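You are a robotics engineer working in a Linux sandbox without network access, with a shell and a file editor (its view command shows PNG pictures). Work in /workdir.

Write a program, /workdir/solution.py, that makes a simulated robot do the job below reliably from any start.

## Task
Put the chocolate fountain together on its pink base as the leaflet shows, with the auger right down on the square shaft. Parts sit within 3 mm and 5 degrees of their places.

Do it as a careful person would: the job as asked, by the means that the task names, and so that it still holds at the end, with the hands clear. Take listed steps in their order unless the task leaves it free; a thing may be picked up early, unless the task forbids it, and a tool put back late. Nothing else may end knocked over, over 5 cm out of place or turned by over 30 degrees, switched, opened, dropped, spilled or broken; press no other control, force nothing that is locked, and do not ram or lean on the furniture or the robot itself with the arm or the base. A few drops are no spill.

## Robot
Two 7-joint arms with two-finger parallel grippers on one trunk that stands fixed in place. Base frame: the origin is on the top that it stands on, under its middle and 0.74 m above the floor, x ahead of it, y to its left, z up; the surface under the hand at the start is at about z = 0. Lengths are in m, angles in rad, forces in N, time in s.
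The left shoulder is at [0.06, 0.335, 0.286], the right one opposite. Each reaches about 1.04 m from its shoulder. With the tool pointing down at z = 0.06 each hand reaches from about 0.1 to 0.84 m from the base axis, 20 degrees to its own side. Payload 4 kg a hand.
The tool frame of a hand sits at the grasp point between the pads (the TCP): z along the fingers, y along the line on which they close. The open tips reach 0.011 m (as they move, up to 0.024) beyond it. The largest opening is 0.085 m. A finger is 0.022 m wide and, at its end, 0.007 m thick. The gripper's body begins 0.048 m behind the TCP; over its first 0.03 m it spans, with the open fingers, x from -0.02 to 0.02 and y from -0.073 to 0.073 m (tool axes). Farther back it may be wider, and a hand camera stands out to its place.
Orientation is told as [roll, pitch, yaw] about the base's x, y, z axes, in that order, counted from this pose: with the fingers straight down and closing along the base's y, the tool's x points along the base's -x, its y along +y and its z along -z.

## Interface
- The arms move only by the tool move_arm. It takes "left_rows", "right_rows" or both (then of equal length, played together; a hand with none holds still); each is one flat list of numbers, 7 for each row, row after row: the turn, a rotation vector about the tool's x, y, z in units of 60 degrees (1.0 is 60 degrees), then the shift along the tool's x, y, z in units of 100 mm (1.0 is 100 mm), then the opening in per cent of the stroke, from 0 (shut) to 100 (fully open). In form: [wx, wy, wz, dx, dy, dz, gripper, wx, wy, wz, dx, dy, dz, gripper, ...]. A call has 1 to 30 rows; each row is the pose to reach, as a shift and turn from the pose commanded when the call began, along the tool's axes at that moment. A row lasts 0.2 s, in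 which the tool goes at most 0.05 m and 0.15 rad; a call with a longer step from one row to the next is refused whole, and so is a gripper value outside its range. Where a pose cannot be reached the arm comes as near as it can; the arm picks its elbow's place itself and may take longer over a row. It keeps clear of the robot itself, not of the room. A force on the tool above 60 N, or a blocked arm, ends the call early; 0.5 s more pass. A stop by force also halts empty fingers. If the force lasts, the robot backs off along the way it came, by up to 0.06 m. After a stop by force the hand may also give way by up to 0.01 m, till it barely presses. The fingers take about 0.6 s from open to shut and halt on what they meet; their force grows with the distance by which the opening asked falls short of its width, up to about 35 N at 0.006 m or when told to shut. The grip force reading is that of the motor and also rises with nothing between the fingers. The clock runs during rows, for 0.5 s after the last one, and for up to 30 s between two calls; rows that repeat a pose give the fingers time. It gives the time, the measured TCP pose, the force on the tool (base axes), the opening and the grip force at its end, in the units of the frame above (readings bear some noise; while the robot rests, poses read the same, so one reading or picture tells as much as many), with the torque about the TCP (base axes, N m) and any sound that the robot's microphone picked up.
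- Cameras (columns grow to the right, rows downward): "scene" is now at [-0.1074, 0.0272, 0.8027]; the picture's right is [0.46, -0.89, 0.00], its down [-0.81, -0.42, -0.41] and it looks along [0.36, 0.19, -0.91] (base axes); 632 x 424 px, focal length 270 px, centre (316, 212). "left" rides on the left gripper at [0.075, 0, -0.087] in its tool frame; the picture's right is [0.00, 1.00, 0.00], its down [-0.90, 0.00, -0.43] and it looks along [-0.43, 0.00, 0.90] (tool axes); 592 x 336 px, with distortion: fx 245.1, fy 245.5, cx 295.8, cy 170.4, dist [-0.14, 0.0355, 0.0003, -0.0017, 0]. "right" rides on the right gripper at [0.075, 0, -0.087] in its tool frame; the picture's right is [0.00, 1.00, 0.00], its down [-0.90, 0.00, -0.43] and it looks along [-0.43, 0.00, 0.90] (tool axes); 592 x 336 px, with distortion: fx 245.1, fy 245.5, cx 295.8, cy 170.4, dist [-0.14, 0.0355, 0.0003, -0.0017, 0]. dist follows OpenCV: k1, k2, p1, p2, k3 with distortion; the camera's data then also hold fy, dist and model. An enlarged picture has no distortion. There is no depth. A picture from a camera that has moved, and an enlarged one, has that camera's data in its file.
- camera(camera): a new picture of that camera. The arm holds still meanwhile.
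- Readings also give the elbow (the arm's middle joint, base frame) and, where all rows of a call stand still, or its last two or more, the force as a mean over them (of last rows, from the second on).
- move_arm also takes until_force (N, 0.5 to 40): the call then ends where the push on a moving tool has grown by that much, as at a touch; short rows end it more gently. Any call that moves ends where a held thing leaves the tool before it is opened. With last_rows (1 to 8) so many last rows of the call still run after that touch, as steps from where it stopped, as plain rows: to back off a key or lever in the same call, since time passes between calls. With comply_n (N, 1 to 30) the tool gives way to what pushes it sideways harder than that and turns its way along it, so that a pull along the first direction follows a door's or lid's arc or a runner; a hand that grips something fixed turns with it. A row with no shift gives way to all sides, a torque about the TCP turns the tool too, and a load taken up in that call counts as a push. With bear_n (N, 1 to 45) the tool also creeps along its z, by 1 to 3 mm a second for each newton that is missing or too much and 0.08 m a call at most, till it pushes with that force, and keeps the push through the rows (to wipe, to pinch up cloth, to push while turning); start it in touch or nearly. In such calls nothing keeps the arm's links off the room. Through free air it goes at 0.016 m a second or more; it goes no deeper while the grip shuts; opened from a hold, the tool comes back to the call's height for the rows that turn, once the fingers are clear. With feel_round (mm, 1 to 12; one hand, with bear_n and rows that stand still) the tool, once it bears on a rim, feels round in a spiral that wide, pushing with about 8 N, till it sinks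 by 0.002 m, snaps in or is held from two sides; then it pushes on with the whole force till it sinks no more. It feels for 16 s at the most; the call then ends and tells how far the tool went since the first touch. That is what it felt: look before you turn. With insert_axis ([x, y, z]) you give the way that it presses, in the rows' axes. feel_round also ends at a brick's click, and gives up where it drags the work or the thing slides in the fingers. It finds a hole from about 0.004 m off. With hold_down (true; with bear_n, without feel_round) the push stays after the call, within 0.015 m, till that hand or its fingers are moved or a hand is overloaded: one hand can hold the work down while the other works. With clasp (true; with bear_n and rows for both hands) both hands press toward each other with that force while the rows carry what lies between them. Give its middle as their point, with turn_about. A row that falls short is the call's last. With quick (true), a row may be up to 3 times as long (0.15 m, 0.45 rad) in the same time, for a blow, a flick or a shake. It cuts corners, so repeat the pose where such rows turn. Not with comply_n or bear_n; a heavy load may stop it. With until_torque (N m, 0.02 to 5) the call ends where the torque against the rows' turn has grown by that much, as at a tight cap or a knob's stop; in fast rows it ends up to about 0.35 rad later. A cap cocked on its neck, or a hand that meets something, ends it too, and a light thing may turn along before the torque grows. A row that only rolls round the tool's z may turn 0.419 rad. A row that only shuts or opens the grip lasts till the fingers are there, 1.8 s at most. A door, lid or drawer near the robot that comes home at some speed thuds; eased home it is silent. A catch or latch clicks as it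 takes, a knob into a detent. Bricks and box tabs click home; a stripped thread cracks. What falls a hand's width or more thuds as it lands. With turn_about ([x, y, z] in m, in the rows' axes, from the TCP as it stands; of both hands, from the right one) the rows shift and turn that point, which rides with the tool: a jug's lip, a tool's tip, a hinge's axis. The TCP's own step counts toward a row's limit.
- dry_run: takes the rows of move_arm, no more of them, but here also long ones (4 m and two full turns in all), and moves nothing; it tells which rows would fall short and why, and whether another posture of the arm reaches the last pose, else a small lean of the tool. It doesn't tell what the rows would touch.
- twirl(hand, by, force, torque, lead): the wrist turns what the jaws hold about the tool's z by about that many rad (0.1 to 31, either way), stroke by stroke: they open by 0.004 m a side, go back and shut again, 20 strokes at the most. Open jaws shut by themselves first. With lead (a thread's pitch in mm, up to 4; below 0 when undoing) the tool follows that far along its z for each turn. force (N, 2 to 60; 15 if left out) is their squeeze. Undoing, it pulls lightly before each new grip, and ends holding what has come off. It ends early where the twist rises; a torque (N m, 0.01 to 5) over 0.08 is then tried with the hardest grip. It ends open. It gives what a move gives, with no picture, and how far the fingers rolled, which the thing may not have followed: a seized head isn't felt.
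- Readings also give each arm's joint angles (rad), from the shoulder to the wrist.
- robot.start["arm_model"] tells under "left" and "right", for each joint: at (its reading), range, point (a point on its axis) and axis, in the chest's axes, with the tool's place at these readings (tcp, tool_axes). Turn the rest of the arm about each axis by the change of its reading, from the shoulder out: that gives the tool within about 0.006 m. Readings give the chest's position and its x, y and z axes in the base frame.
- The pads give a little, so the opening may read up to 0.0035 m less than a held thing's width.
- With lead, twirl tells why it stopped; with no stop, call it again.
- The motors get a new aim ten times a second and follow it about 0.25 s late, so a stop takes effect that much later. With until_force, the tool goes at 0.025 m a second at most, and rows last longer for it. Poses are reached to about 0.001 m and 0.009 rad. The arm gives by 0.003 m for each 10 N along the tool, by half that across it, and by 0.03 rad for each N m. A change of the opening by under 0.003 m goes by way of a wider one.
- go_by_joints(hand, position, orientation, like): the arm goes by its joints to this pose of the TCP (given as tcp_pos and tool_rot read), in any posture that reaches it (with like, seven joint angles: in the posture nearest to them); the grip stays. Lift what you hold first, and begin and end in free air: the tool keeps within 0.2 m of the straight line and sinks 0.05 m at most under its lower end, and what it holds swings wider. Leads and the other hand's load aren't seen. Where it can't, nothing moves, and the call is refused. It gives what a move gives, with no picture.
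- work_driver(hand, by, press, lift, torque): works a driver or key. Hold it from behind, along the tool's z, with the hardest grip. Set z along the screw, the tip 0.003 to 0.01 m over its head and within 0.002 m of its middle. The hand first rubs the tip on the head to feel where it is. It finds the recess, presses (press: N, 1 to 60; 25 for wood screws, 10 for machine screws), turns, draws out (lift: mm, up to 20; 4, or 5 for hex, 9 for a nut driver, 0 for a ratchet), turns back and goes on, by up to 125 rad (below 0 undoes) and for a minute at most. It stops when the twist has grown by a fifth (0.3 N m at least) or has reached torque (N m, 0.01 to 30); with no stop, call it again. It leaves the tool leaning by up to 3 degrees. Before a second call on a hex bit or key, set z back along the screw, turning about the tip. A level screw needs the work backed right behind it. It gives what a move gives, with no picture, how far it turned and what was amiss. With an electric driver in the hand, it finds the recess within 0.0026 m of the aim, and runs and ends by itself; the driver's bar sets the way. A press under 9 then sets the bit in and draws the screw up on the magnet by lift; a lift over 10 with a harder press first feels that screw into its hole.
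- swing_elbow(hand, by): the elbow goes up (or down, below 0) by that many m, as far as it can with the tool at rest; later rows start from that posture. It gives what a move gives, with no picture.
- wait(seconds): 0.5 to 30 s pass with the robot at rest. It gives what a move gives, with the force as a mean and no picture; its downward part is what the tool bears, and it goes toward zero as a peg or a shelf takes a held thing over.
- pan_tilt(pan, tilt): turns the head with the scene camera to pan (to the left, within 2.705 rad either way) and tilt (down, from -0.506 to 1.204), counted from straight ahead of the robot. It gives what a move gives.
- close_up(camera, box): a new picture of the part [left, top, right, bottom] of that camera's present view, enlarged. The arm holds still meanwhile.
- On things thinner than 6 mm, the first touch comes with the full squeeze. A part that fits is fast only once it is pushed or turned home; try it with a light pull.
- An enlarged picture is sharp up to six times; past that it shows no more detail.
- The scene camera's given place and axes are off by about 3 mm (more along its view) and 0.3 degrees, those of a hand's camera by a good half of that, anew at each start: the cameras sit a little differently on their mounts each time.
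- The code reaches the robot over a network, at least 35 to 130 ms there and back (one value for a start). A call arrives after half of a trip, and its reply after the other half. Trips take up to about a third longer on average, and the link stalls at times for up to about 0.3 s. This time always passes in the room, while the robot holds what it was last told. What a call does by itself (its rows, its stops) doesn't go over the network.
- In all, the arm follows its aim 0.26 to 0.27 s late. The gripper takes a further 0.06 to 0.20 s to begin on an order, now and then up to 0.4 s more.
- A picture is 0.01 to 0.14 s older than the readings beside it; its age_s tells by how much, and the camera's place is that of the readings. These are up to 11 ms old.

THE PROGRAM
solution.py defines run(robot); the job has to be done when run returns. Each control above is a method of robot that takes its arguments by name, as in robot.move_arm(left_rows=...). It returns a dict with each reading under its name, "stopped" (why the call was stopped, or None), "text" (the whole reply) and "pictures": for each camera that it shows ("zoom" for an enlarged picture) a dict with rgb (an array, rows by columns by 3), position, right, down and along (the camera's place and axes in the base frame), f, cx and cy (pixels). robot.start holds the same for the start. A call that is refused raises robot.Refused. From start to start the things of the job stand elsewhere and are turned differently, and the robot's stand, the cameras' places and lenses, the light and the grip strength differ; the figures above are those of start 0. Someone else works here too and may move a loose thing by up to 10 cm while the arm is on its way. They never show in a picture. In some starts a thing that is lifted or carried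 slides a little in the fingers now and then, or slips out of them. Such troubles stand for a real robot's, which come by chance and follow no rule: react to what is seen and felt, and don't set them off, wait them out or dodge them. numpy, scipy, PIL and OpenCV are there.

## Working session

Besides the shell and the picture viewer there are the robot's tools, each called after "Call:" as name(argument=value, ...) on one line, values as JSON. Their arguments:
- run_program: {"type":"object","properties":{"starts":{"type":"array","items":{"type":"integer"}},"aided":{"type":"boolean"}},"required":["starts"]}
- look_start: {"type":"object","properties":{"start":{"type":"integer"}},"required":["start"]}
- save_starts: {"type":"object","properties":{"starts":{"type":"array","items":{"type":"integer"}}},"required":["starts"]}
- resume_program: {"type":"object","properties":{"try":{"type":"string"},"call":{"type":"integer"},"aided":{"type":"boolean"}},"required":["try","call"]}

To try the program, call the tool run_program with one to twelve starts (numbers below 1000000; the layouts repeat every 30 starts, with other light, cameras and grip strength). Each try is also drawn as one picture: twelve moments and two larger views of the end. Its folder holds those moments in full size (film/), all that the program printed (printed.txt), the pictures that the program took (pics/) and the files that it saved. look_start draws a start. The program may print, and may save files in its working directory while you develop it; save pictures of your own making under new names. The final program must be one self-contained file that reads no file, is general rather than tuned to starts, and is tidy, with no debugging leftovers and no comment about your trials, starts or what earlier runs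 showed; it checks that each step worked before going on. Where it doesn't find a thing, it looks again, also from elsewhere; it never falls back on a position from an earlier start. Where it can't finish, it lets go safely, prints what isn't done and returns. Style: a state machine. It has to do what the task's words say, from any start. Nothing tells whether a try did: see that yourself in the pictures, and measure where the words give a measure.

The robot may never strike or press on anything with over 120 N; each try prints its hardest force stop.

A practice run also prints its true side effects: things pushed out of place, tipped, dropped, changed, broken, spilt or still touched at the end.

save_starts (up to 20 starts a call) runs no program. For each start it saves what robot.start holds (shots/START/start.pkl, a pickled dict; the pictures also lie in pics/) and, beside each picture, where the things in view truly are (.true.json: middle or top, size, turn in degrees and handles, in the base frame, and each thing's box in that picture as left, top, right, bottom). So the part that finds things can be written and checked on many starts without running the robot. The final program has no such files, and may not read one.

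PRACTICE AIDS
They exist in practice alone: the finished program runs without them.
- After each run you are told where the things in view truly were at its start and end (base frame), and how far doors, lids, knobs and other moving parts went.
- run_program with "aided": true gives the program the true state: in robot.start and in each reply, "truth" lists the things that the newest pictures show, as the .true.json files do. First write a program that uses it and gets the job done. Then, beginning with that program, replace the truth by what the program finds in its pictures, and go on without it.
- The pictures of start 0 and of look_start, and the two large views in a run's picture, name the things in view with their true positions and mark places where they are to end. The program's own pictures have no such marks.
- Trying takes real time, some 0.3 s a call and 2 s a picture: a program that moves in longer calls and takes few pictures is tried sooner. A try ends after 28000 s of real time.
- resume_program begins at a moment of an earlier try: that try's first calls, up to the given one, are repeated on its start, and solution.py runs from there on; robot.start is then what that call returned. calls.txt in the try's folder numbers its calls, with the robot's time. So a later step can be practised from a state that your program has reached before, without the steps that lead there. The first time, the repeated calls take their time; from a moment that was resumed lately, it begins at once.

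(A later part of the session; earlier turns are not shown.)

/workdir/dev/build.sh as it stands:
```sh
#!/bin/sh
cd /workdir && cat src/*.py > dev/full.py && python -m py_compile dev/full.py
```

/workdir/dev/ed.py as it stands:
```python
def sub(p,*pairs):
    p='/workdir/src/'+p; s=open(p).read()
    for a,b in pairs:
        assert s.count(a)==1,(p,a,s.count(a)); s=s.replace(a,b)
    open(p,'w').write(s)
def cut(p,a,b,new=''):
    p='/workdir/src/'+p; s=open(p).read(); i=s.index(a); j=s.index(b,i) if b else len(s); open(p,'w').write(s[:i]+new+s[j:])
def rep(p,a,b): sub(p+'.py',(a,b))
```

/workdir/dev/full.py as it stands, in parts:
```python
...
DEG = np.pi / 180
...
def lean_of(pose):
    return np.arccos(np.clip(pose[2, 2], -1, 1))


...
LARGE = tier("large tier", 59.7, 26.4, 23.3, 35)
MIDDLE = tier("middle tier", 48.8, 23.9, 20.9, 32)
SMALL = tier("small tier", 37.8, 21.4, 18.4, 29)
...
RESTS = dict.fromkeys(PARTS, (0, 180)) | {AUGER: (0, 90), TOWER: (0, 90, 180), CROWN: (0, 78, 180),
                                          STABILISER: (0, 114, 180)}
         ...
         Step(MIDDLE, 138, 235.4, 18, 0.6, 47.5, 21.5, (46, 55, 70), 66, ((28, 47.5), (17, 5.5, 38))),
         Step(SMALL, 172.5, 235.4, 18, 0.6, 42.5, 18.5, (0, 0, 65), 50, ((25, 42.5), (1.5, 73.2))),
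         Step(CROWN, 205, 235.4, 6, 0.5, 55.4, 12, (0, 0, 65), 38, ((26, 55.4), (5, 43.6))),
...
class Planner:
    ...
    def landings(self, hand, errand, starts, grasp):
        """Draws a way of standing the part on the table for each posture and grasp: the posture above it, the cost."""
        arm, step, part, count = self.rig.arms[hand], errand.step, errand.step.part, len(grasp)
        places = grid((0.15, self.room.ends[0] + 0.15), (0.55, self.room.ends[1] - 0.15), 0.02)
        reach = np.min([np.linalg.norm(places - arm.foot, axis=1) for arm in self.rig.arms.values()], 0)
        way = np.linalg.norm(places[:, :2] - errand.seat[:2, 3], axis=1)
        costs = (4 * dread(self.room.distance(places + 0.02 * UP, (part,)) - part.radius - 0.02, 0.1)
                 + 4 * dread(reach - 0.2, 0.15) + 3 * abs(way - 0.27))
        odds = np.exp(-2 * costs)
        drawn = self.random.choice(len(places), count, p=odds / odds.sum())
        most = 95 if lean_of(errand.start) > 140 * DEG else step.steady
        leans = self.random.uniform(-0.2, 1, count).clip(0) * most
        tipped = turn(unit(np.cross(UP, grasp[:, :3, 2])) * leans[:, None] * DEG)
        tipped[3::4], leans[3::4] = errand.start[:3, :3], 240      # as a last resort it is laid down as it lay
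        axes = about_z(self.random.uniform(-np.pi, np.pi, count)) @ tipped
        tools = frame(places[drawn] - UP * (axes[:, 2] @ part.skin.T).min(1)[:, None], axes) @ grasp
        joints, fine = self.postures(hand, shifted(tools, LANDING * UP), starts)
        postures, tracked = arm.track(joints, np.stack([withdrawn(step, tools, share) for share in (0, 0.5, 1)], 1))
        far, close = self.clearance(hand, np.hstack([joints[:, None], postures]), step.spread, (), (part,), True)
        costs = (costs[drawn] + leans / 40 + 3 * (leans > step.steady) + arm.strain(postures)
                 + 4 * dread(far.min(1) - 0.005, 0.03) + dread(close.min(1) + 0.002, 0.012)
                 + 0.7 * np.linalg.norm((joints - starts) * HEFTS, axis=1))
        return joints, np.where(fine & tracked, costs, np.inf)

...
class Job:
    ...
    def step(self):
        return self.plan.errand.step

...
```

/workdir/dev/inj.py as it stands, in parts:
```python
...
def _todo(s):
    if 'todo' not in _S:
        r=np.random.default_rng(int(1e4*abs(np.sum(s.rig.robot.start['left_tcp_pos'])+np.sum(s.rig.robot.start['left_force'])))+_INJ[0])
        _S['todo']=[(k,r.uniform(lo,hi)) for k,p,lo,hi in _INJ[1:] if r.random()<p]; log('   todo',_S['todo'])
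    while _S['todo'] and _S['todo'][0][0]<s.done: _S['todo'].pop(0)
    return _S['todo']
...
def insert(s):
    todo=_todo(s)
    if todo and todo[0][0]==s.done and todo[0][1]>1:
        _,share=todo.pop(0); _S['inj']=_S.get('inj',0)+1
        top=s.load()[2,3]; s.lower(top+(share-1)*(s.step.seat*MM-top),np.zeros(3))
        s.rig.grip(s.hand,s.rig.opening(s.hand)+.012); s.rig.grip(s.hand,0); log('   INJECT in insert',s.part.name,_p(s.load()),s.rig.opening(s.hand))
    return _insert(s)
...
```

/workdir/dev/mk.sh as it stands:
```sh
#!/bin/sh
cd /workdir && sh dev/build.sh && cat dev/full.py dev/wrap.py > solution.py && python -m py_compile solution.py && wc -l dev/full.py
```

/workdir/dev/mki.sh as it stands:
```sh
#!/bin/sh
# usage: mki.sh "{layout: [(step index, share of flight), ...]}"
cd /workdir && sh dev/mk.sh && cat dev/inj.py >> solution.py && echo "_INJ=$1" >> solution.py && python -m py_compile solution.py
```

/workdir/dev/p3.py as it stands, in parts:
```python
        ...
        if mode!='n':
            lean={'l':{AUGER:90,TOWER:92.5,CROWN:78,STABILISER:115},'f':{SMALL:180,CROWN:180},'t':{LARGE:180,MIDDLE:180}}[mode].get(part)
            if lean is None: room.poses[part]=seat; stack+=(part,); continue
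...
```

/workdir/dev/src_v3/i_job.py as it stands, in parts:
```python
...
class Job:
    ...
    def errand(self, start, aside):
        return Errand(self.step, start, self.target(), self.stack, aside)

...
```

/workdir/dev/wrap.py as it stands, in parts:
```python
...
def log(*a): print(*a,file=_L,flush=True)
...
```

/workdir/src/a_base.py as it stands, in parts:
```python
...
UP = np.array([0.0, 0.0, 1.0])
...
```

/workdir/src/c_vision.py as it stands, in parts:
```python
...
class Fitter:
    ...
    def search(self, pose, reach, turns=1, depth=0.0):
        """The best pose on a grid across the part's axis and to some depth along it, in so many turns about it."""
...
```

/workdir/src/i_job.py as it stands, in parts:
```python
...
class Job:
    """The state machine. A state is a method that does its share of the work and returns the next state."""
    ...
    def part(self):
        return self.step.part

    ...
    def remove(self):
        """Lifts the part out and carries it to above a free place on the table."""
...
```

```bash
cd /workdir; ls runs | tail -3; ls -la runs/037_start109 runs/035_start120; wc -l src/*.py solution.py | tail -3; grep -c "as it lay" src/f_plan.py; grep -v "move_arm\|go_by" runs/037_start109/log.txt | cut -c1-190 | head -70
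```

```text
035_start136
036_start109
037_start109
runs/035_start120:
total 1428
drwxr-xr-x   2 agent agent    4096 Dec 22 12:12 .
drwxr-xr-x 154 agent agent    4096 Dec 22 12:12 ..
-rw-r--r--   1 agent agent   19228 Jan  1  1970 calls.txt
-rw-r--r--   1 agent agent 1260014 Jan  1  1970 film.png
-rw-r--r--   1 agent agent   44306 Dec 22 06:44 log.txt
-rw-r--r--   1 agent agent      83 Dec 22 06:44 printed.txt
-rw-r--r--   1 agent agent  120547 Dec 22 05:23 solution.py

runs/037_start109:
total 21212
drwxr-xr-x   2 agent agent     4096 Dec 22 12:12 .
drwxr-xr-x 154 agent agent     4096 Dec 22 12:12 ..
-rw-r--r--   1 agent agent    13558 Jan  1  1970 calls.txt
-rw-r--r--   1 agent agent  1300746 Jan  1  1970 film.png
-rw-r--r--   1 agent agent 20237760 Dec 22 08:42 log.pkl
-rw-r--r--   1 agent agent    22523 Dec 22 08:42 log.txt
-rw-r--r--   1 agent agent       46 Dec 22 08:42 printed.txt
-rw-r--r--   1 agent agent   122964 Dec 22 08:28 solution.py
   545 src/i_job.py
  2318 solution.py
  4508 total
1
#1 t834 cpu0 find middle tier right
   [0] standing scene middle tier NONE m0.35 c1.00 dz0.0 [ 139.36 -198.47   -3.  ] y-11 l0.0 T[143, -201, 16] z0 y-62 l180
   [1] standing scene middle tier NONE m0.34 c1.00 dz0.0 [ 139.48 -199.05   -2.95] y-72 l0.0 T[143, -201, 16] z0 y-62 l180
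   [2] standing scene middle tier NONE m0.16 c1.00 dz0.0 [ 155.77 -225.92    1.44] y-145 l0.0 T[143, -201, 16] z0 y-62 l180
   scan scene left: ['middle tier'] ['middle tier 0.81 [ 144.2 -204.2   16. ]', 'middle tier 1.07 [ 144.14 -203.9    16.  ]']
   [3, 4, 5] rummage middle tier lead 1.07 [ 144.14 -203.9    16.  ] m0.64 c1.00 mid [ 143.97 -201.73   16.04] l179 T[143, -201, 16] z0 y-62 l180
#19 t857 cpu21 prepare middle tier right
   plan middle tier ASIDE at17 slack24 left cost 5.74 tilt 148
#20 t857 cpu59 approach middle tier left
   [6] refit left middle tier m0.89 c0.97 dz0.0 [ 144.89 -200.81   32.79] y-89 l179.8 T[143, -201, 16] z0 y-62 l180
   [7] refit left middle tier m0.84 c0.93 dz0.0 [ 144.77 -201.1    32.73] y-87 l179.7 T[143, -201, 16] z0 y-62 l180
#33 t929 cpu59 take middle tier left
#34 t930 cpu59 remove middle tier left
   [8] held left middle tier SLIDESEARCH m0.24 c0.78 dz0.0 [ 143.71 -204.33  132.94] y-73 l179.7 T[142, -205, 116] z95 y-58 l174
   nominal [409.88 420.47  98.56] y-103 l84.7 mid [410.01 436.4  100.04] T[411, 437, 97] z47 y2 l90 o3.7
#42 t958 cpu65 set_down middle tier left
   [9] held left middle tier SLIDESEARCH m0.29 c0.77 dz0.0 [409.92 417.38  99.02] y-103 l84.7 T[411, 437, 97] z47 y2 l90
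#47 t969 cpu66 review middle tier left
   [10] standing scene basin m0.85 c0.61 dz5.6 [300.56   8.24  56.56] y-116 l0.0 T[300, 9, 74] z56 y-114 l0
#52 t984 cpu67 find middle tier left
   [11] standing scene middle tier NONE m0.29 c1.00 dz0.0 [437.32 523.94   0.05] y11 l0.0 T[414, 501, 16] z0 y-20 l180
   [12] standing scene middle tier m0.51 c1.00 dz-1.5 [404.   492.24  -0.05] y-152 l0.0 T[414, 501, 16] z0 y-20 l180
   [13] standing scene middle tier NONE m0.16 c1.00 dz0.0 [433.84 493.53  -1.39] y150 l0.0 T[414, 501, 16] z0 y-20 l180
   scan scene left: ['middle tier'] ['middle tier 1.51 [404.   492.24  15.95]', 'middle tier 1.01 [415.26 503.99  16.  ]']
   [14] standing left middle tier NONE m0.20 c1.00 dz0.0 [422.12 500.08  -2.91] y-152 l0.0 T[414, 501, 16] z0 y-20 l180
   [15, 16, 17] rummage middle tier lead 1.01 [415.26 503.99  16.  ] m0.66 c0.99 mid [415.31 499.85  16.25] l180 T[414, 501, 16] z0 y-20 l180
#70 t1008 cpu87 prepare middle tier left
   plan middle tier ASIDE at17 slack24 right cost 6.63 tilt 148
#71 t1008 cpu122 approach middle tier right
   [18] refit right middle tier m0.72 c0.99 dz0.0 [414.07 499.7   32.79] y-50 l179.9 T[414, 501, 16] z0 y-20 l180
   [19] refit right middle tier m0.73 c0.93 dz0.0 [414.09 499.77  32.66] y-5 l179.8 T[414, 501, 16] z0 y-20 l180
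#81 t1076 cpu123 take middle tier right
#82 t1077 cpu123 remove middle tier right
   [20] held right middle tier SLIDESEARCH m0.70 c0.81 dz1.9 [412.82 498.34 131.16] y0 l179.3 T[414, 500, 113] z97 y-20 l179
   nominal [ 350.37 -179.93   91.73] y-152 l62.4 mid [ 341.16 -169.15   99.13] T[338, -167, 98] z41 y-135 l63 o6.0
#88 t1097 cpu129 set_down middle tier right
   [21] held right middle tier SLIDESEARCH m0.61 c0.81 dz0.7 [ 349.44 -179.69   90.29] y-152 l62.4 T[338, -168, 98] z41 y-135 l63
#93 t1107 cpu129 review middle tier right
   [22] standing scene basin m0.85 c0.61 dz5.6 [300.59   8.2   56.56] y-116 l0.0 T[300, 9, 74] z56 y-114 l0
#99 t1121 cpu131 find middle tier right
   [23] standing scene middle tier m0.53 c1.00 dz1.8 [ 372.35 -217.75    0.05] y-104 l0.0 T[370, -216, 16] z0 y-132 l0
   scan scene left: ['middle tier'] ['middle tier 1.53 [ 372.35 -217.75   16.05]', 'middle tier 1.02 [ 374.65 -217.14   16.  ]', 'middle tier 0.79 [ 355.68 -212.     16.  ]']
   [24] standing right middle tier m0.85 c1.00 dz1.3 [ 370.85 -216.63    0.08] y-104 l0.0 T[370, -216, 16] z0 y-132 l0
#109 t1133 cpu137 prepare middle tier right
   plan middle tier  at22 slack30 left cost 4.76 tilt 55
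#110 t1133 cpu139 gauge middle tier left
   [25] standing left tower m0.60 c0.69 dz-0.0 [299.78   8.97  59.7 ] y-37 l0.0 T[299, 9, 138] z60 y-111 l0
#115 t1146 cpu141 approach middle tier left
   [26] standing left middle tier m0.66 c1.00 dz-1.2 [ 370.97 -217.64   -0.03] y-104 l0.0 T[370, -216, 16] z0 y-132 l0
   [27] standing left middle tier m0.79 c1.00 dz-0.0 [ 371.03 -217.38   -0.03] y-104 l0.0 T[370, -216, 16] z0 y-132 l0
#123 t1161 cpu141 take middle tier left
   [28] standing scene basin m0.83 c0.61 dz5.6 [300.56   8.25  56.56] y-115 l0.0 T[300, 9, 74] z56 y-114 l0
#125 t1164 cpu143 bring middle tier left
   nominal [300.89   9.25 265.79] y-113 l0.2 mid [300.89   9.3  281.79] T[300, 9, 281] z265 y-141 l0 o48.0
#127 t1173 cpu143 align middle tier left
   [29] held left middle tier SLIDESEARCH m0.76 c0.99 dz0.5 [301.36   7.79 265.8 ] y-113 l0.2 T[300, 9, 281] z265 y-141 l0
   [30] standing scene basin m0.81 c0.59 dz5.5 [300.49   8.24  56.56] y-116 l0.0 T[300, 9, 74] z56 y-114 l0
#129 t1173 cpu145 insert middle tier left
#160 t1230 cpu145 release middle tier left
#162 t1234 cpu146 verify middle tier left
   [31] standing left middle tier m0.80 c0.63 dz-0.3 [300.65   9.1  137.99] y-113 l0.0 T[300, 10, 154] z138 y-137 l0
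#163 t1234 cpu146 prepare middle tier left
   plan small tier  at18 slack30 left cost 3.69 tilt 0
#164 t1234 cpu148 gauge small tier left
   [32] standing left tower m0.74 c0.42 dz-0.4 [299.44   8.38  59.69] y-37 l0.0 T[299, 10, 138] z60 y-110 l0
#165 t1234 cpu150 approach small tier left
   [33] standing left small tier m0.68 c1.00 dz-1.2 [ 221.08 -281.39   -0.08] y99 l0.0 T[221, -281, 15] z0 y-47 l0
   [34] standing left small tier m0.77 c1.00 dz-0.0 [ 221.05 -281.38   -0.08] y99 l0.0 T[221, -281, 15] z0 y-47 l0
#173 t1256 cpu150 take small tier left
   [35] standing scene basin m0.84 c0.60 dz5.5 [300.52   8.25  56.56] y-116 l0.0 T[300, 9, 74] z56 y-114 l0
```

```bash
cd /workdir; python - <<'E'
import glob,re
for f in sorted(glob.glob('runs/0[23]*/log.txt')):
    L=open(f).read().split('\n')
    for i,l in enumerate(L):
        if ' set_down ' in l and l.startswith('#'):
            nom=[x for x in L[max(0,i-3):i] if 'nominal' in x]
            plan=[x for x in L[:i] if 'plan ' in x][-1:]
            if not nom: continue
            m=re.search(r' l([\d.]+) mid.* l(\d+) o',nom[-1])
            if not m or float(m.group(1))<25: continue
            name=plan[0].split('plan ')[1].split(' ')[0]
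            nxt=[x for x in L[i+2:i+60] if name in x and 'T[' in x and 'held' not in x]
            print(f.split('/')[1],plan[0].strip()[5:40],m.groups(),'->',nxt[0].split('T[')[1] if nxt else None)
E
```

```text
036_start109 middle tier ASIDE at17 slack24 left ('60.8', '57') -> 495, -377, 16] z0 y-126 l180
036_start109 middle tier ASIDE at17 slack24 righ ('65.7', '71') -> 351, 369, 16] z0 y91 l180
036_start109 middle tier ASIDE at17 slack24 righ ('59.3', '59') -> 444, 361, 16] z0 y172 l180
036_start109 middle tier ASIDE at17 slack24 righ ('65.3', '67') -> 392, 392, 16] z0 y7 l180
036_start109 middle tier ASIDE at17 slack24 left ('81.6', '87') -> 559, -522, 16] z0 y31 l180
036_start109 middle tier ASIDE at17 slack24 righ ('64.9', '71') -> 445, 376, 16] z0 y-10 l180
036_start109 middle tier ASIDE at17 slack24 righ ('80.8', '78') -> 499, 508, 16] z0 y-151 l180
036_start109 middle tier ASIDE at17 slack24 left ('84.8', '86') -> 400, 534, 16] z0 y32 l180
036_start109 middle tier ASIDE at17 slack24 left ('69.8', '73') -> None
037_start109 middle tier ASIDE at17 slack24 left ('84.7', '90') -> 414, 501, 16] z0 y-20 l180
037_start109 middle tier ASIDE at17 slack24 righ ('62.4', '63') -> 370, -216, 16] z0 y-132 l0
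```

```bash
cd /workdir/dev; python - <<'E'
from ed import rep as sub
sub('f_plan','''        most = 95 if lean_of(errand.start) > 140 * DEG else step.steady
        leans = self.random.uniform(-0.2, 1, count).clip(0) * most
''','''        most = 95 if lean_of(errand.start) > 140 * DEG and len(RESTS[part]) > 2 else step.steady
        leans = self.random.uniform(0.7 if step.wall else -0.2, 1, count).clip(0) * most
''')
sub('b_parts','''(0, 0, 65), 50, ((25, 42.5), (1.5, 73.2))),''','''(0, 0, 65), 64, ((25, 42.5), (15, 5.5, 29.5))),''')
s=open('p3.py').read()
s=s.replace("'t':{LARGE:180,MIDDLE:180}","'t':{LARGE:180,MIDDLE:180,SMALL:180}")
open('p3.py','w').write(s)
E
sh build.sh; awk 'length>120' full.py;  python p3.py t 0 1 2 3 4 > o0.txt & python p3.py t 5 6 7 8 9 > o1.txt; wait; cat o0.txt o1.txt
```

```text
 0  5.0/t146/v34/l60/r0.4/H21L58  4.6/t148/v32/l65/r0.2/H14L10  5.0/t151/v29/l63/r0.2/H13L17 16s
 1  7.4/t146/v34/l63/r0.4/H31L77  5.5/t148/v32/l63/r0.3/H15L26  6.0/t151/v29/l62/r0.4/H26L64 15s
 2  5.2/t146/v34/l58/r0.4/H22L58  4.7/t148/v32/l61/r0.3/H15L18  5.7/t151/v29/l64/r0.3/H19L18 - 15s
 3 -  6.1/t146/v34/l64/r0.3/H23L22  7.1/t148/v32/l65/r0.4/H23L31  5.3/t151/v29/l63/r0.3/H15L16 15s
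 4  6.1/t146/v34/l61/r0.3/H43L86  4.5/t148/v32/l55/r0.3/H31L44  4.7/t151/v29/l64/r0.5/H40L101 15s
 5  6.0/t146/v34/l61/r0.4/H43L108  5.9/t148/v32/l57/r0.4/H34L76  4.7/t151/v29/l63/r0.4/H23L65 14s
 6  5.0/t146/v34/l61/r0.5/H28L77  5.8/t148/v32/l65/r0.4/H28L101  5.9/t151/v29/l62/r0.4/H29L68 - 15s
 7  5.8/t146/v34/l63/r0.4/H44L100  5.1/t148/v32/l64/r0.3/H25L65  5.9/t151/v29/l60/r0.4/H74L155 16s
 8 -  8.8/t146/v34/l61/r0.4/H43L136  5.6/t148/v32/l63/r0.4/H28L91  6.9/t151/v29/l62/r0.3/H24L69 15s
 9  6.0/t146/v34/l62/r0.4/H31L56  5.4/t148/v32/l60/r0.3/H22L31  6.4/t151/v29/l63/r0.3/H30L59 16s
```

```bash
cd /workdir; cat >> dev/inj.py <<'E'
class _Flip:
    def __init__(s,r): s.r=r
    def __getattr__(s,n): return getattr(s.r,n)
    def uniform(s,*a,**k): return s.r.uniform(.85,1,a[2]) if a[:1]==(-0.2,) else s.r.uniform(*a,**k)
_take=Job.take
def take(s):
    nxt=_take(s); todo=_todo(s)
    if nxt==s.bring and todo and todo[0][0]==s.done and todo[0][1]>2.5:
        todo.pop(0); _S['inj']=_S.get('inj',0)+1; log('   INJECT flip',s.part.name)
        s.plan.errand.step=replace(s.step,steady=135); s.plan.lift=.1*UP; r=s.planner.random; s.planner.random=_Flip(r)
        try: return s.remove()
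        finally: s.planner.random=r
    return nxt
Job.take=take
E
sed -i 's/and todo\[0\]\[1\]>1:$/and 2.5>todo[0][1]>1:/' dev/inj.py; grep -n "todo\[0\]\[1\]" dev/inj.py | cut -c1-140; cp -r src dev/src_v8; sh dev/mki.sh "[1,(3,.5,3,3),(5,.7,3,3),(6,.6,3,3)]"
```

```text
33:    if not todo or todo[0][0]!=s.done or todo[0][1]>1: return _bring(s)
40:    if todo and todo[0][0]==s.done and 2.5>todo[0][1]>1:
53:    if nxt==s.bring and todo and todo[0][0]==s.done and todo[0][1]>2.5:
2190 dev/full.py
```

Call:
run_program(starts=[120,128,129,130,132,133], aided=true)

```text
start 120: the program ran to its end; ended at 1137 s after 500 calls; force stops 0; side effects: none; picture: runs/038_start120/film.png
truly, at the start (base frame, m): fountain base middle [0.147, 0.201, 0.042], turned -1.0 degrees; fountain basin middle [0.224, 0.433, 0.018], turned 81.0 degrees; fountain auger middle [0.376, 0.555, 0.083], turned -59.0 degrees; fountain tower middle [0.307, 0.249, 0.078], turned -26.0 degrees; large fountain tier middle [0.26, 0.042, 0.018], turned -97.0 degrees; middle fountain tier middle [0.295, -0.145, 0.016], turned -124.0 degrees; small fountain tier middle [0.114, -0.229, 0.015], turned -2.0 degrees; fountain crown middle [0.175, 0.661, 0.014], turned -137.0 degrees; auger stabiliser middle [0.351, 0.171, 0.017], turned 17.0 degrees; leaflet middle [0.599, 0.272, 0.133], turned -89.0 degrees
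truly, at the end (base frame, m): fountain base middle [0.147, 0.201, 0.042], turned -1.0 degrees; fountain basin middle [0.148, 0.201, 0.074], turned 119.0 degrees; fountain auger middle [0.147, 0.2, 0.152], turned -91.0 degrees; fountain tower middle [0.148, 0.2, 0.138], turned -62.0 degrees; large fountain tier middle [0.148, 0.201, 0.118], turned -82.0 degrees; middle fountain tier middle [0.148, 0.201, 0.154], turned -132.0 degrees; small fountain tier middle [0.148, 0.2, 0.187], turned -83.0 degrees; fountain crown middle [0.149, 0.201, 0.219], turned -149.0 degrees; auger stabiliser middle [0.148, 0.2, 0.235], turned -87.0 degrees
The fountain is together.
done 8 real 0 inj 3

start 128: the program ran to its end; ended at 1027 s after 477 calls; force stops 0; side effects: none; picture: runs/038_start128/film.png
truly, at the start (base frame, m): fountain base middle [0.263, 0.202, 0.042], turned -90.0 degrees; fountain basin middle [0.321, 0.433, 0.018], turned -175.0 degrees; fountain tower middle [0.126, 0.628, 0.078], turned 126.0 degrees; large fountain tier middle [0.057, 0.174, 0.018], turned -110.0 degrees; middle fountain tier middle [0.199, -0.105, 0.016], turned -79.0 degrees; small fountain tier middle [0.453, -0.141, 0.015], turned -128.0 degrees; fountain crown middle [0.403, 0.253, 0.014], turned -5.0 degrees; auger stabiliser middle [0.278, 0.005, 0.017], turned -156.0 degrees; leaflet middle [0.567, 0.246, 0.133], turned -92.0 degrees
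truly, at the end (base frame, m): fountain base middle [0.263, 0.202, 0.042], turned -90.0 degrees; fountain basin middle [0.263, 0.202, 0.074], turned -108.0 degrees; fountain auger middle [0.263, 0.202, 0.152], turned -180.0 degrees; fountain tower middle [0.263, 0.202, 0.138], turned 9.0 degrees; large fountain tier middle [0.263, 0.202, 0.118], turned -165.0 degrees; middle fountain tier middle [0.262, 0.201, 0.154], turned -35.0 degrees; small fountain tier middle [0.264, 0.202, 0.187], turned -76.0 degrees; fountain crown middle [0.263, 0.202, 0.219], turned -60.0 degrees; auger stabiliser middle [0.263, 0.202, 0.235], turned 154.0 degrees
The fountain is together.
done 8 real 0 inj 3

start 129: the program ran to its end; ended at 1029 s after 493 calls; force stops 0; side effects: none; picture: runs/038_start129/film.png
truly, at the start (base frame, m): fountain base middle [0.178, -0.139, 0.042], turned 120.0 degrees; fountain basin middle [0.181, 0.151, 0.018], turned 54.0 degrees; fountain auger middle [0.307, 0.395, 0.083], turned -73.0 degrees; fountain tower middle [0.217, 0.341, 0.078], turned 45.0 degrees; large fountain tier middle [0.361, -0.152, 0.018], turned -83.0 degrees; middle fountain tier middle [0.444, -0.309, 0.016], turned 70.0 degrees; small fountain tier middle [0.316, -0.464, 0.015], turned -56.0 degrees; fountain crown middle [0.4, 0.274, 0.014], turned -81.0 degrees; auger stabiliser middle [0.358, 0.051, 0.017], turned -59.0 degrees; leaflet middle [0.571, -0.002, 0.133], turned -89.0 degrees
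truly, at the end (base frame, m): fountain base middle [0.178, -0.139, 0.042], turned 120.0 degrees; fountain basin middle [0.178, -0.139, 0.074], turned 126.0 degrees; fountain auger middle [0.178, -0.139, 0.152], turned -59.0 degrees; fountain tower middle [0.178, -0.14, 0.138], turned 152.0 degrees; large fountain tier middle [0.178, -0.14, 0.118], turned 85.0 degrees; middle fountain tier middle [0.177, -0.14, 0.154], turned -9.0 degrees; small fountain tier middle [0.178, -0.14, 0.187], turned -38.0 degrees; fountain crown middle [0.177, -0.139, 0.219], turned -74.0 degrees; auger stabiliser middle [0.178, -0.138, 0.235], turned -66.0 degrees
The fountain is together.
done 8 real 0 inj 3

start 130: the program ran to its end; ended at 790 s after 336 calls; force stops 0; side effects: none; picture: runs/038_start130/film.png
truly, at the start (base frame, m): fountain base middle [0.212, -0.056, 0.042], turned -6.0 degrees; fountain basin middle [0.242, 0.121, 0.018], turned -88.0 degrees; fountain auger middle [0.17, 0.319, 0.083], turned -79.0 degrees; fountain tower middle [0.444, 0.262, 0.078], turned 35.0 degrees; large fountain tier middle [0.179, -0.223, 0.018], turned 93.0 degrees; middle fountain tier middle [0.194, -0.377, 0.016], turned 28.0 degrees; small fountain tier middle [0.356, -0.313, 0.015], turned 72.0 degrees; fountain crown middle [0.327, 0.314, 0.014], turned 97.0 degrees; auger stabiliser middle [0.363, -0.036, 0.017], turned -57.0 degrees; leaflet middle [0.532, -0.062, 0.133], turned -85.0 degrees
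truly, at the end (base frame, m): fountain base middle [0.212, -0.056, 0.042], turned -6.0 degrees; fountain basin middle [0.213, -0.056, 0.074], turned -49.0 degrees; fountain auger middle [0.212, -0.055, 0.152], turned -6.0 degrees; fountain tower middle [0.212, -0.056, 0.138], turned 93.0 degrees; large fountain tier middle [0.213, -0.055, 0.118], turned 93.0 degrees; middle fountain tier middle [0.213, -0.056, 0.154], turned 11.0 degrees; small fountain tier middle [0.213, -0.056, 0.187], turned 18.0 degrees; fountain crown middle [0.213, -0.056, 0.219], turned 152.0 degrees; auger stabiliser middle [0.213, -0.056, 0.235], turned -88.0 degrees
The fountain is together.
done 8 real 0 inj 2

start 132: the program ran to its end; ended at 1041 s after 510 calls; force stops 0; side effects: none; picture: runs/038_start132/film.png
truly, at the start (base frame, m): fountain base middle [0.243, -0.105, 0.042], turned -94.0 degrees; fountain basin middle [0.274, 0.108, 0.018], turned 94.0 degrees; fountain auger middle [0.153, 0.25, 0.083], turned -118.0 degrees; fountain tower middle [0.403, 0.251, 0.078], turned -70.0 degrees; large fountain tier middle [0.29, -0.269, 0.018], turned -94.0 degrees; middle fountain tier middle [0.163, -0.432, 0.016], turned -105.0 degrees; small fountain tier middle [0.459, -0.377, 0.015], turned -7.0 degrees; fountain crown middle [0.194, 0.358, 0.014], turned -105.0 degrees; auger stabiliser middle [0.407, -0.048, 0.017], turned 11.0 degrees; leaflet middle [0.582, -0.085, 0.133], turned -80.0 degrees
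truly, at the end (base frame, m): fountain base middle [0.243, -0.105, 0.042], turned -94.0 degrees; fountain basin middle [0.243, -0.105, 0.074], turned 87.0 degrees; fountain auger middle [0.243, -0.106, 0.152], turned -94.0 degrees; fountain tower middle [0.243, -0.104, 0.138], turned -91.0 degrees; large fountain tier middle [0.242, -0.104, 0.118], turned -90.0 degrees; middle fountain tier middle [0.244, -0.104, 0.154], turned -125.0 degrees; small fountain tier middle [0.243, -0.104, 0.187], turned -94.0 degrees; fountain crown middle [0.244, -0.105, 0.219], turned -86.0 degrees; auger stabiliser middle [0.243, -0.105, 0.235], turned 52.0 degrees
The fountain is together.
done 8 real 4 inj 2

start 133: the program ran to its end; ended at 847 s after 421 calls; force stops 0; side effects: none; picture: runs/038_start133/film.png
truly, at the start (base frame, m): fountain base middle [0.192, 0.038, 0.042], turned 112.0 degrees; fountain basin middle [0.259, 0.273, 0.018], turned -99.0 degrees; fountain auger middle [0.192, 0.482, 0.083], turned -94.0 degrees; fountain tower middle [0.406, 0.437, 0.078], turned -2.0 degrees; large fountain tier middle [0.258, -0.147, 0.018], turned -72.0 degrees; middle fountain tier middle [0.428, -0.323, 0.016], turned -31.0 degrees; small fountain tier middle [0.237, -0.422, 0.015], turned 97.0 degrees; fountain crown middle [0.391, 0.54, 0.014], turned -95.0 degrees; auger stabiliser middle [0.229, -0.275, 0.017], turned -35.0 degrees; leaflet middle [0.539, 0.155, 0.133], turned -81.0 degrees
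truly, at the end (base frame, m): fountain base middle [0.192, 0.038, 0.042], turned 112.0 degrees; fountain basin middle [0.192, 0.039, 0.074], turned -64.0 degrees; fountain auger middle [0.192, 0.039, 0.152], turned -68.0 degrees; fountain tower middle [0.192, 0.04, 0.138], turned 48.0 degrees; large fountain tier middle [0.191, 0.04, 0.118], turned -72.0 degrees; middle fountain tier middle [0.192, 0.039, 0.154], turned -104.0 degrees; small fountain tier middle [0.192, 0.039, 0.187], turned -116.0 degrees; fountain crown middle [0.193, 0.04, 0.219], turned -132.0 degrees; auger stabiliser middle [0.193, 0.039, 0.235], turned -2.0 degrees
The fountain is together.
done 8 real 1 inj 1
```

```bash
cd /workdir; cat > dev/sd.py <<'E'
import glob,re,sys
for f in sorted(glob.glob(f'runs/{sys.argv[1]}*/log.txt')):
    L=open(f).read().split('\n')
    for i,l in enumerate(L):
        if ' set_down ' in l and l.startswith('#'):
            nom=[x for x in L[max(0,i-3):i] if 'nominal' in x]
            plan=[x for x in L[:i] if 'plan ' in x][-1:]
            if not nom: continue
            m=re.search(r' l([\d.]+) mid.* l(\d+) o',nom[-1])
            name=plan[0].split('plan ')[1].split(' ')[0]
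            nxt=[x for x in L[i+2:i+60] if name in x and 'T[' in x and 'held' not in x]
            print(f.split('/')[1],plan[0].strip()[5:32],m and m.groups(),'->',nxt[0].split('T[')[1] if nxt else None)
E
python dev/sd.py 038; python dev/off.py 038; grep -h "MOVED" runs/038*/log.txt | cut -c1-120
```

```text
038_start120 large tier  at24 slack30 ri ('116.7', '116') -> 363, -9, 18] z0 y37 l180
038_start120 large tier ASIDE at19 slack ('54.7', '50') -> 390, -16, 18] z0 y-120 l0
038_start120 small tier  at18 slack30 ri ('0.3', '0') -> 270, -19, 15] z0 y-74 l0
038_start120 crown  at12 slack30 left co ('0.1', '0') -> 330, 560, 14] z0 y170 l0
038_start128 large tier  at24 slack30 le ('115.4', '110') -> 339, 548, 18] z0 y-10 l180
038_start128 large tier ASIDE at19 slack ('56.7', '52') -> 305, 549, 18] z0 y-62 l0
038_start128 small tier  at18 slack30 ri ('0.2', '0') -> 410, -89, 15] z0 y-84 l0
038_start128 crown  at12 slack30 left co ('0.1', '0') -> 330, 571, 14] z0 y26 l0
038_start129 large tier  at24 slack30 le ('118.1', '118') -> 233, 63, 18] z0 y-169 l180
038_start129 large tier ASIDE at19 slack ('65.5', '62') -> 235, 54, 18] z0 y99 l0
038_start129 small tier  at18 slack30 le ('0.2', '0') -> 411, -409, 15] z0 y-50 l0
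038_start129 crown  at12 slack30 right c ('0.1', '0') -> 350, 210, 14] z0 y-59 l0
038_start130 small tier  at18 slack30 le ('0.3', '0') -> 510, 291, 15] z0 y-85 l0
038_start130 crown  at12 slack30 right c ('0.2', '0') -> 409, 268, 14] z0 y116 l0
038_start132 crown  at12 slack30 right c ('0.2', '0') -> 331, 80, 14] z0 y-80 l0
038_start133 small tier  at18 slack30 le ('0.1', '0') -> 350, -180, 15] z0 y-131 l0
038_start120 {'left': [0.1, 0.2], 'right': [0.3, 0.0]} 
  put basin -0.5  0.7 | v:r:bas  0.2  0.2 T 1  0; g:l:bas  0.3  0.7 T 1  0; 
  put auger  0.6 -0.4 | v:l:aug  0.3 -0.4 T 0 -1; g:r:bas  0.4  0.6 T 1  0; 
  put tower -0.3 -0.2 | v:r:tow -0.2 -0.3 T 0 -1; g:r:tow -0.2 -0.4 T 0 -1; g:r:tow  0.2 -0.1 T 0 -1; 
  put large  0.5 -0.1 | v:r:lar  1.4  0.1 T 1  0; g:r:tow  0.1 -0.2 T 1  0; 
  put middl  0.2  0.0 | v:r:mid  0.6 -0.2 T 1  0; g:r:tow -0.0 -0.1 T 1  0; g:r:tow -0.3  0.2 T 1  0; 
  put small  0.2 -0.2 | v:r:sma  0.3 -0.7 T 1 -1; g:l:tow  0.5  0.3 T 1 -1; g:r:tow  0.6  0.3 T 1 -1; 
  put crown  0.8 -0.4 | v:r:cro  1.0  0.0 T 2  0; g:r:cro  1.1 -0.1 T 2  0; 
  put stabi -0.1 -0.2 | v:r:sta  0.2 -0.2 T 1 -1;
038_start128 {'left': [0.8, -0.7], 'right': [0.5, -0.4]} 
  put basin  0.1 -0.0 | v:r:bas -0.2  0.7 T 0  1; g:l:bas -0.6  1.3 T 0  1; 
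  put auger -0.2  0.3 | v:l:aug -0.5 -0.1 T 0  0; g:l:bas  0.1  0.8 T 0  1; 
  put tower -0.2  0.7 | v:l:tow -1.5  0.6 T-1  0; 
  put tower -0.9  0.4 | v:l:tow -0.9 -0.2 T 0  0; g:l:tow -0.9 -0.2 T 0  0; g:l:tow -1.1 -0.5 T 0  0; 
  put large -0.6 -0.4 | v:l:lar -0.2 -0.2 T 0  0; g:l:tow -1.5 -1.0 T 0  0; 
  put middl -0.5 -0.8 | v:l:mid -0.8 -0.6 T-1 -1; g:r:tow -0.7 -0.6 T 0  0; g:r:tow -0.8 -0.7 T 0  0; 
  put small  0.1 -0.2 | v:r:sma  0.4  0.2 T 1  0; g:l:tow -1.2 -0.5 T 0  0; g:l:tow -1.1 -0.3 T 0  0; 
  put crown -0.1 -0.1 | v:l:cro -0.4  0.0 T 0  0; g:l:cro -0.4 -0.0 T 0  0; 
  put stabi -0.4  0.1 | v:l:sta -0.6  0.4 T 0  0;
038_start129 {'left': [-0.2, -1.2], 'right': [-0.3, -1.0]} 
  put basin -0.2  0.9 | v:r:bas -0.3  0.6 T 0  0; g:l:bas -0.3  0.1 T 0  0; 
  put auger  0.3 -0.5 | v:l:aug -1.2 -0.7 T 0  0; g:l:bas -0.3  0.1 T 0  0; 
  put tower -0.1 -0.4 | v:l:tow -0.9 -0.4 T 0  0; g:l:tow -0.5 -0.3 T 0  0; g:l:tow -1.0 -0.0 T 0  0; 
  put large -0.9  0.5 | v:l:lar -0.5  0.5 T 0  0; g:l:tow -1.2 -0.4 T 0  0; 
  put middl -0.7 -1.1 | v:l:mid -0.6 -0.7 T 0 -1; g:l:tow -0.8 -0.3 T 0 -1; g:r:tow -0.5 -0.5 T 0 -1; 
  put small  0.4 -0.1 | v:r:sma  0.6  0.2 T 0 -1; g:r:tow -0.2 -0.4 T 0 -1; g:r:tow -0.6 -0.5 T 0 -1; 
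  put crown -0.7 -0.2 | v:r:cro -0.7 -0.3 T-1  0; g:r:cro -0.7 -0.2 T-1  0; 
  put stabi -0.1  1.0 | v:r:sta  0.3  0.9 T 0  1;
038_start130 {'left': [1.0, 1.2], 'right': [1.0, 0.8]} 
  put basin  0.5  0.0 | v:r:bas  0.2  0.1 T 1  0; g:r:bas  0.2  0.1 T 1  0; 
  put auger -0.6  0.2 | v:r:aug  0.3  0.4 T 0  1; g:r:bas  0.6 -0.0 T 1  0; 
  put tower -0.4 -0.2 | v:r:tow -0.7 -0.5 T 0  0; g:r:tow -0.7 -0.5 T 0  0; 
  put large  0.7 -0.3 | v:r:lar  0.7  0.1 T 1  1; g:l:tow -0.4 -0.3 T 0  0; 
  put middl  0.6 -0.5 | v:l:mid  0.4 -0.9 T 1  0; g:l:tow -1.2 -0.9 T 0  0; g:r:tow -0.5 -0.3 T 0  0; 
  put small -0.2 -0.2 | v:r:sma -0.1 -0.0 T 1  0; g:r:tow -0.3 -0.5 T 0  0; g:r:tow -0.1 -0.3 T 0  0; 
  put crown  0.1  0.3 | v:r:cro  0.2  0.0 T 1  0; g:r:cro  0.2 -0.1 T 1  0; 
  put stabi -0.3 -0.3 | v:r:sta  0.4 -0.9 T 1  0;
038_start132 {'left': [-1.1, -0.3], 'right': [-0.7, -0.2]} 
  put basin  0.1  0.1 | v:l:bas  0.6  0.6 T 0  0; g:r:bas  0.4  0.4 T 0  0; g:r:bas  0.6  0.6 T 0  0; 
  put auger -0.0  0.0 | v:r:aug  0.2 -0.4 T 0 -1; g:r:bas  0.4  0.6 T 0  0; 
  put tower -0.9  0.2 | v:r:tow -1.1 -1.1 T-1 -2; 
  put tower  0.1  0.6 | v:r:tow -0.2  0.6 T 0  0; g:r:tow -0.1  0.6 T 0  0; 
  put large -0.2  0.3 | v:r:lar -0.3  0.6 T-1  1; g:r:tow -0.8  1.2 T 0  1; g:l:tow -0.3  1.3 T 0  1; 
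  put middl  0.1  1.1 | v:l:mid  0.7  1.4 T 0  1; g:l:tow -0.6  0.5 T 0  1; g:r:tow -0.8  0.9 T 0  1; g:l:tow -0.6  0.7 T 0  1; 
  put small -0.4  0.3 | v:l:sma -0.3  1.3 T 0  1; g:r:tow -3.2  6.6 T 0  1; g:r:tow -0.4  0.7 T 0  1; 
  put crown  0.1  1.3 | v:r:cro  0.1  0.4 T 0  0; g:r:cro  0.1  0.4 T 0  0; 
  put stabi -0.1  0.2 | v:r:sta -0.2  0.3 T 0  0;
038_start133 {'left': [-1.2, 1.1], 'right': [-0.6, 0.9]} 
  put basin -0.8  0.4 | v:r:bas -0.4  0.6 T 0  1; g:r:bas -0.4  0.6 T 0  1; 
  put auger -1.1 -0.4 | v:r:aug -0.1 -0.6 T 0  0; g:r:bas -0.6  0.5 T 0  1; 
  put tower  0.7 -0.2 | v:r:tow  0.3  1.7 T 0  2; 
  put tower -0.1  0.7 | v:r:tow  0.4  1.6 T 1  2; 
  put tower  0.3  0.5 | v:r:tow -0.0  1.2 T 0  2; g:r:tow  0.1  1.2 T 0  2; 
  put large -0.4  0.9 | v:r:lar -0.3  1.3 T-1  2; g:l:tow -0.1  1.5 T 0  2; 
  put middl -0.6 -0.2 | v:l:mid -0.3  0.1 T 0  1; g:l:tow -0.4  1.0 T 0  2; g:l:tow -0.1  1.9 T 0  2; g:l:tow  0.0  1.5 T 0  2; 
  put small -0.5  0.9 | v:l:sma -0.3  0.4 T 0  1; g:l:tow  0.3  1.2 T 0  2; 
  put crown  0.9  0.9 | v:l:cro  1.1  1.2 T 1  2; g:l:cro  1.0  1.3 T 1  2; 
  put stabi  1.5  1.4 | v:l:sta  2.4  1.7 T 3  2; 
  put stabi -0.1  1.1 | v:l:sta  0.4  1.5 T 0  2; 
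  put stabi  0.3  1.2 | v:l:sta  0.4  1.9 T 1  2; 
  put stabi  0.6  0.7 | v:l:sta  0.2  1.5 T 1  2; 
  put stabi  0.4  0.5 | v:l:sta  0.6  1.1 T 1  1;
   !! MOVED large tier [0.363, -0.009, 0.018] -> [0.267, 0.011, 0.018] 180
   !! MOVED basin [0.181, 0.151, 0.018] -> [0.088, 0.168, 0.018] 0
   !! MOVED basin [0.274, 0.108, 0.018] -> [0.327, 0.081, 0.018] 0
   !! MOVED basin [0.327, 0.081, 0.018] -> [0.343, 0.073, 0.018] 0
   !! MOVED basin [0.343, 0.073, 0.018] -> [0.349, 0.07, 0.018] 0
```

```bash
cd /workdir; ls; ls dev src; wc -l src/*.py; cat dev/build.sh dev/mk.sh; ls runs | tail -20; df -h . | tail -1
```

```text
__pycache__
dev
pics
runs
shots
solution.py
src
start0
dev:
__pycache__
build.sh
cal.pkl
d1.py
d2.py
d3.py
d4.py
d5.py
data.py
e1.py
e2.py
e3.py
e4.py
e5.py
e6.py
e7.py
e8.py
ed.py
f1.pkl
f1.py
f2.py
f3.py
f4.py
full.py
inj.py
ins.py
k1.py
k2.py
k3.py
k4.py
k5.py
k6.py
k7.py
k8.py
k9.py
m1.py
m2.py
m3.py
m4.py
meas.py
mk.sh
mki.sh
mkr.sh
o0.txt
o1.txt
off.py
old
p1.py
p2.py
p3.py
p4.py
p5.py
p6.py
p7.py
p8.py
q1.py
q2.py
res.py
sd.py
sheet.py
show.py
snap.py
src_v1
src_v2
src_v3
src_v4
src_v5
src_v6
src_v7
src_v8
st1.py
st2.py
st3.py
t1.py
t10.py
t11.py
t12.py
t13.py
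t14.py
t15.py
t16.py
t17.py
t2.py
t20.py
t21.py
t22.py
t23.py
t24.py
t25.py
t3.py
t4.py
t5.py
t6.py
t7.py
t8.py
t9.py
tl.sh
v1.py
vlib.py
wrap.py
xlib.py

src:
a_base.py
b_parts.py
c_vision.py
d_arm.py
e_rig.py
f_plan.py
g_find.py
h_eyes.py
i_job.py
   112 src/a_base.py
   270 src/b_parts.py
   248 src/c_vision.py
   205 src/d_arm.py
   106 src/e_rig.py
   315 src/f_plan.py
   180 src/g_find.py
   209 src/h_eyes.py
   545 src/i_job.py
  2190 total
#!/bin/sh
cd /workdir && cat src/*.py > dev/full.py && python -m py_compile dev/full.py
#!/bin/sh
cd /workdir && sh dev/build.sh && cat dev/full.py dev/wrap.py > solution.py && python -m py_compile solution.py && wc -l dev/full.py
035_start108
035_start109
035_start120
035_start121
035_start122
035_start123
035_start124
035_start125
035_start126
035_start127
035_start131
035_start136
036_start109
037_start109
038_start120
038_start128
038_start129
038_start130
038_start132
038_start133
/dev/vda        252G  4.6G   77G   6% /
```

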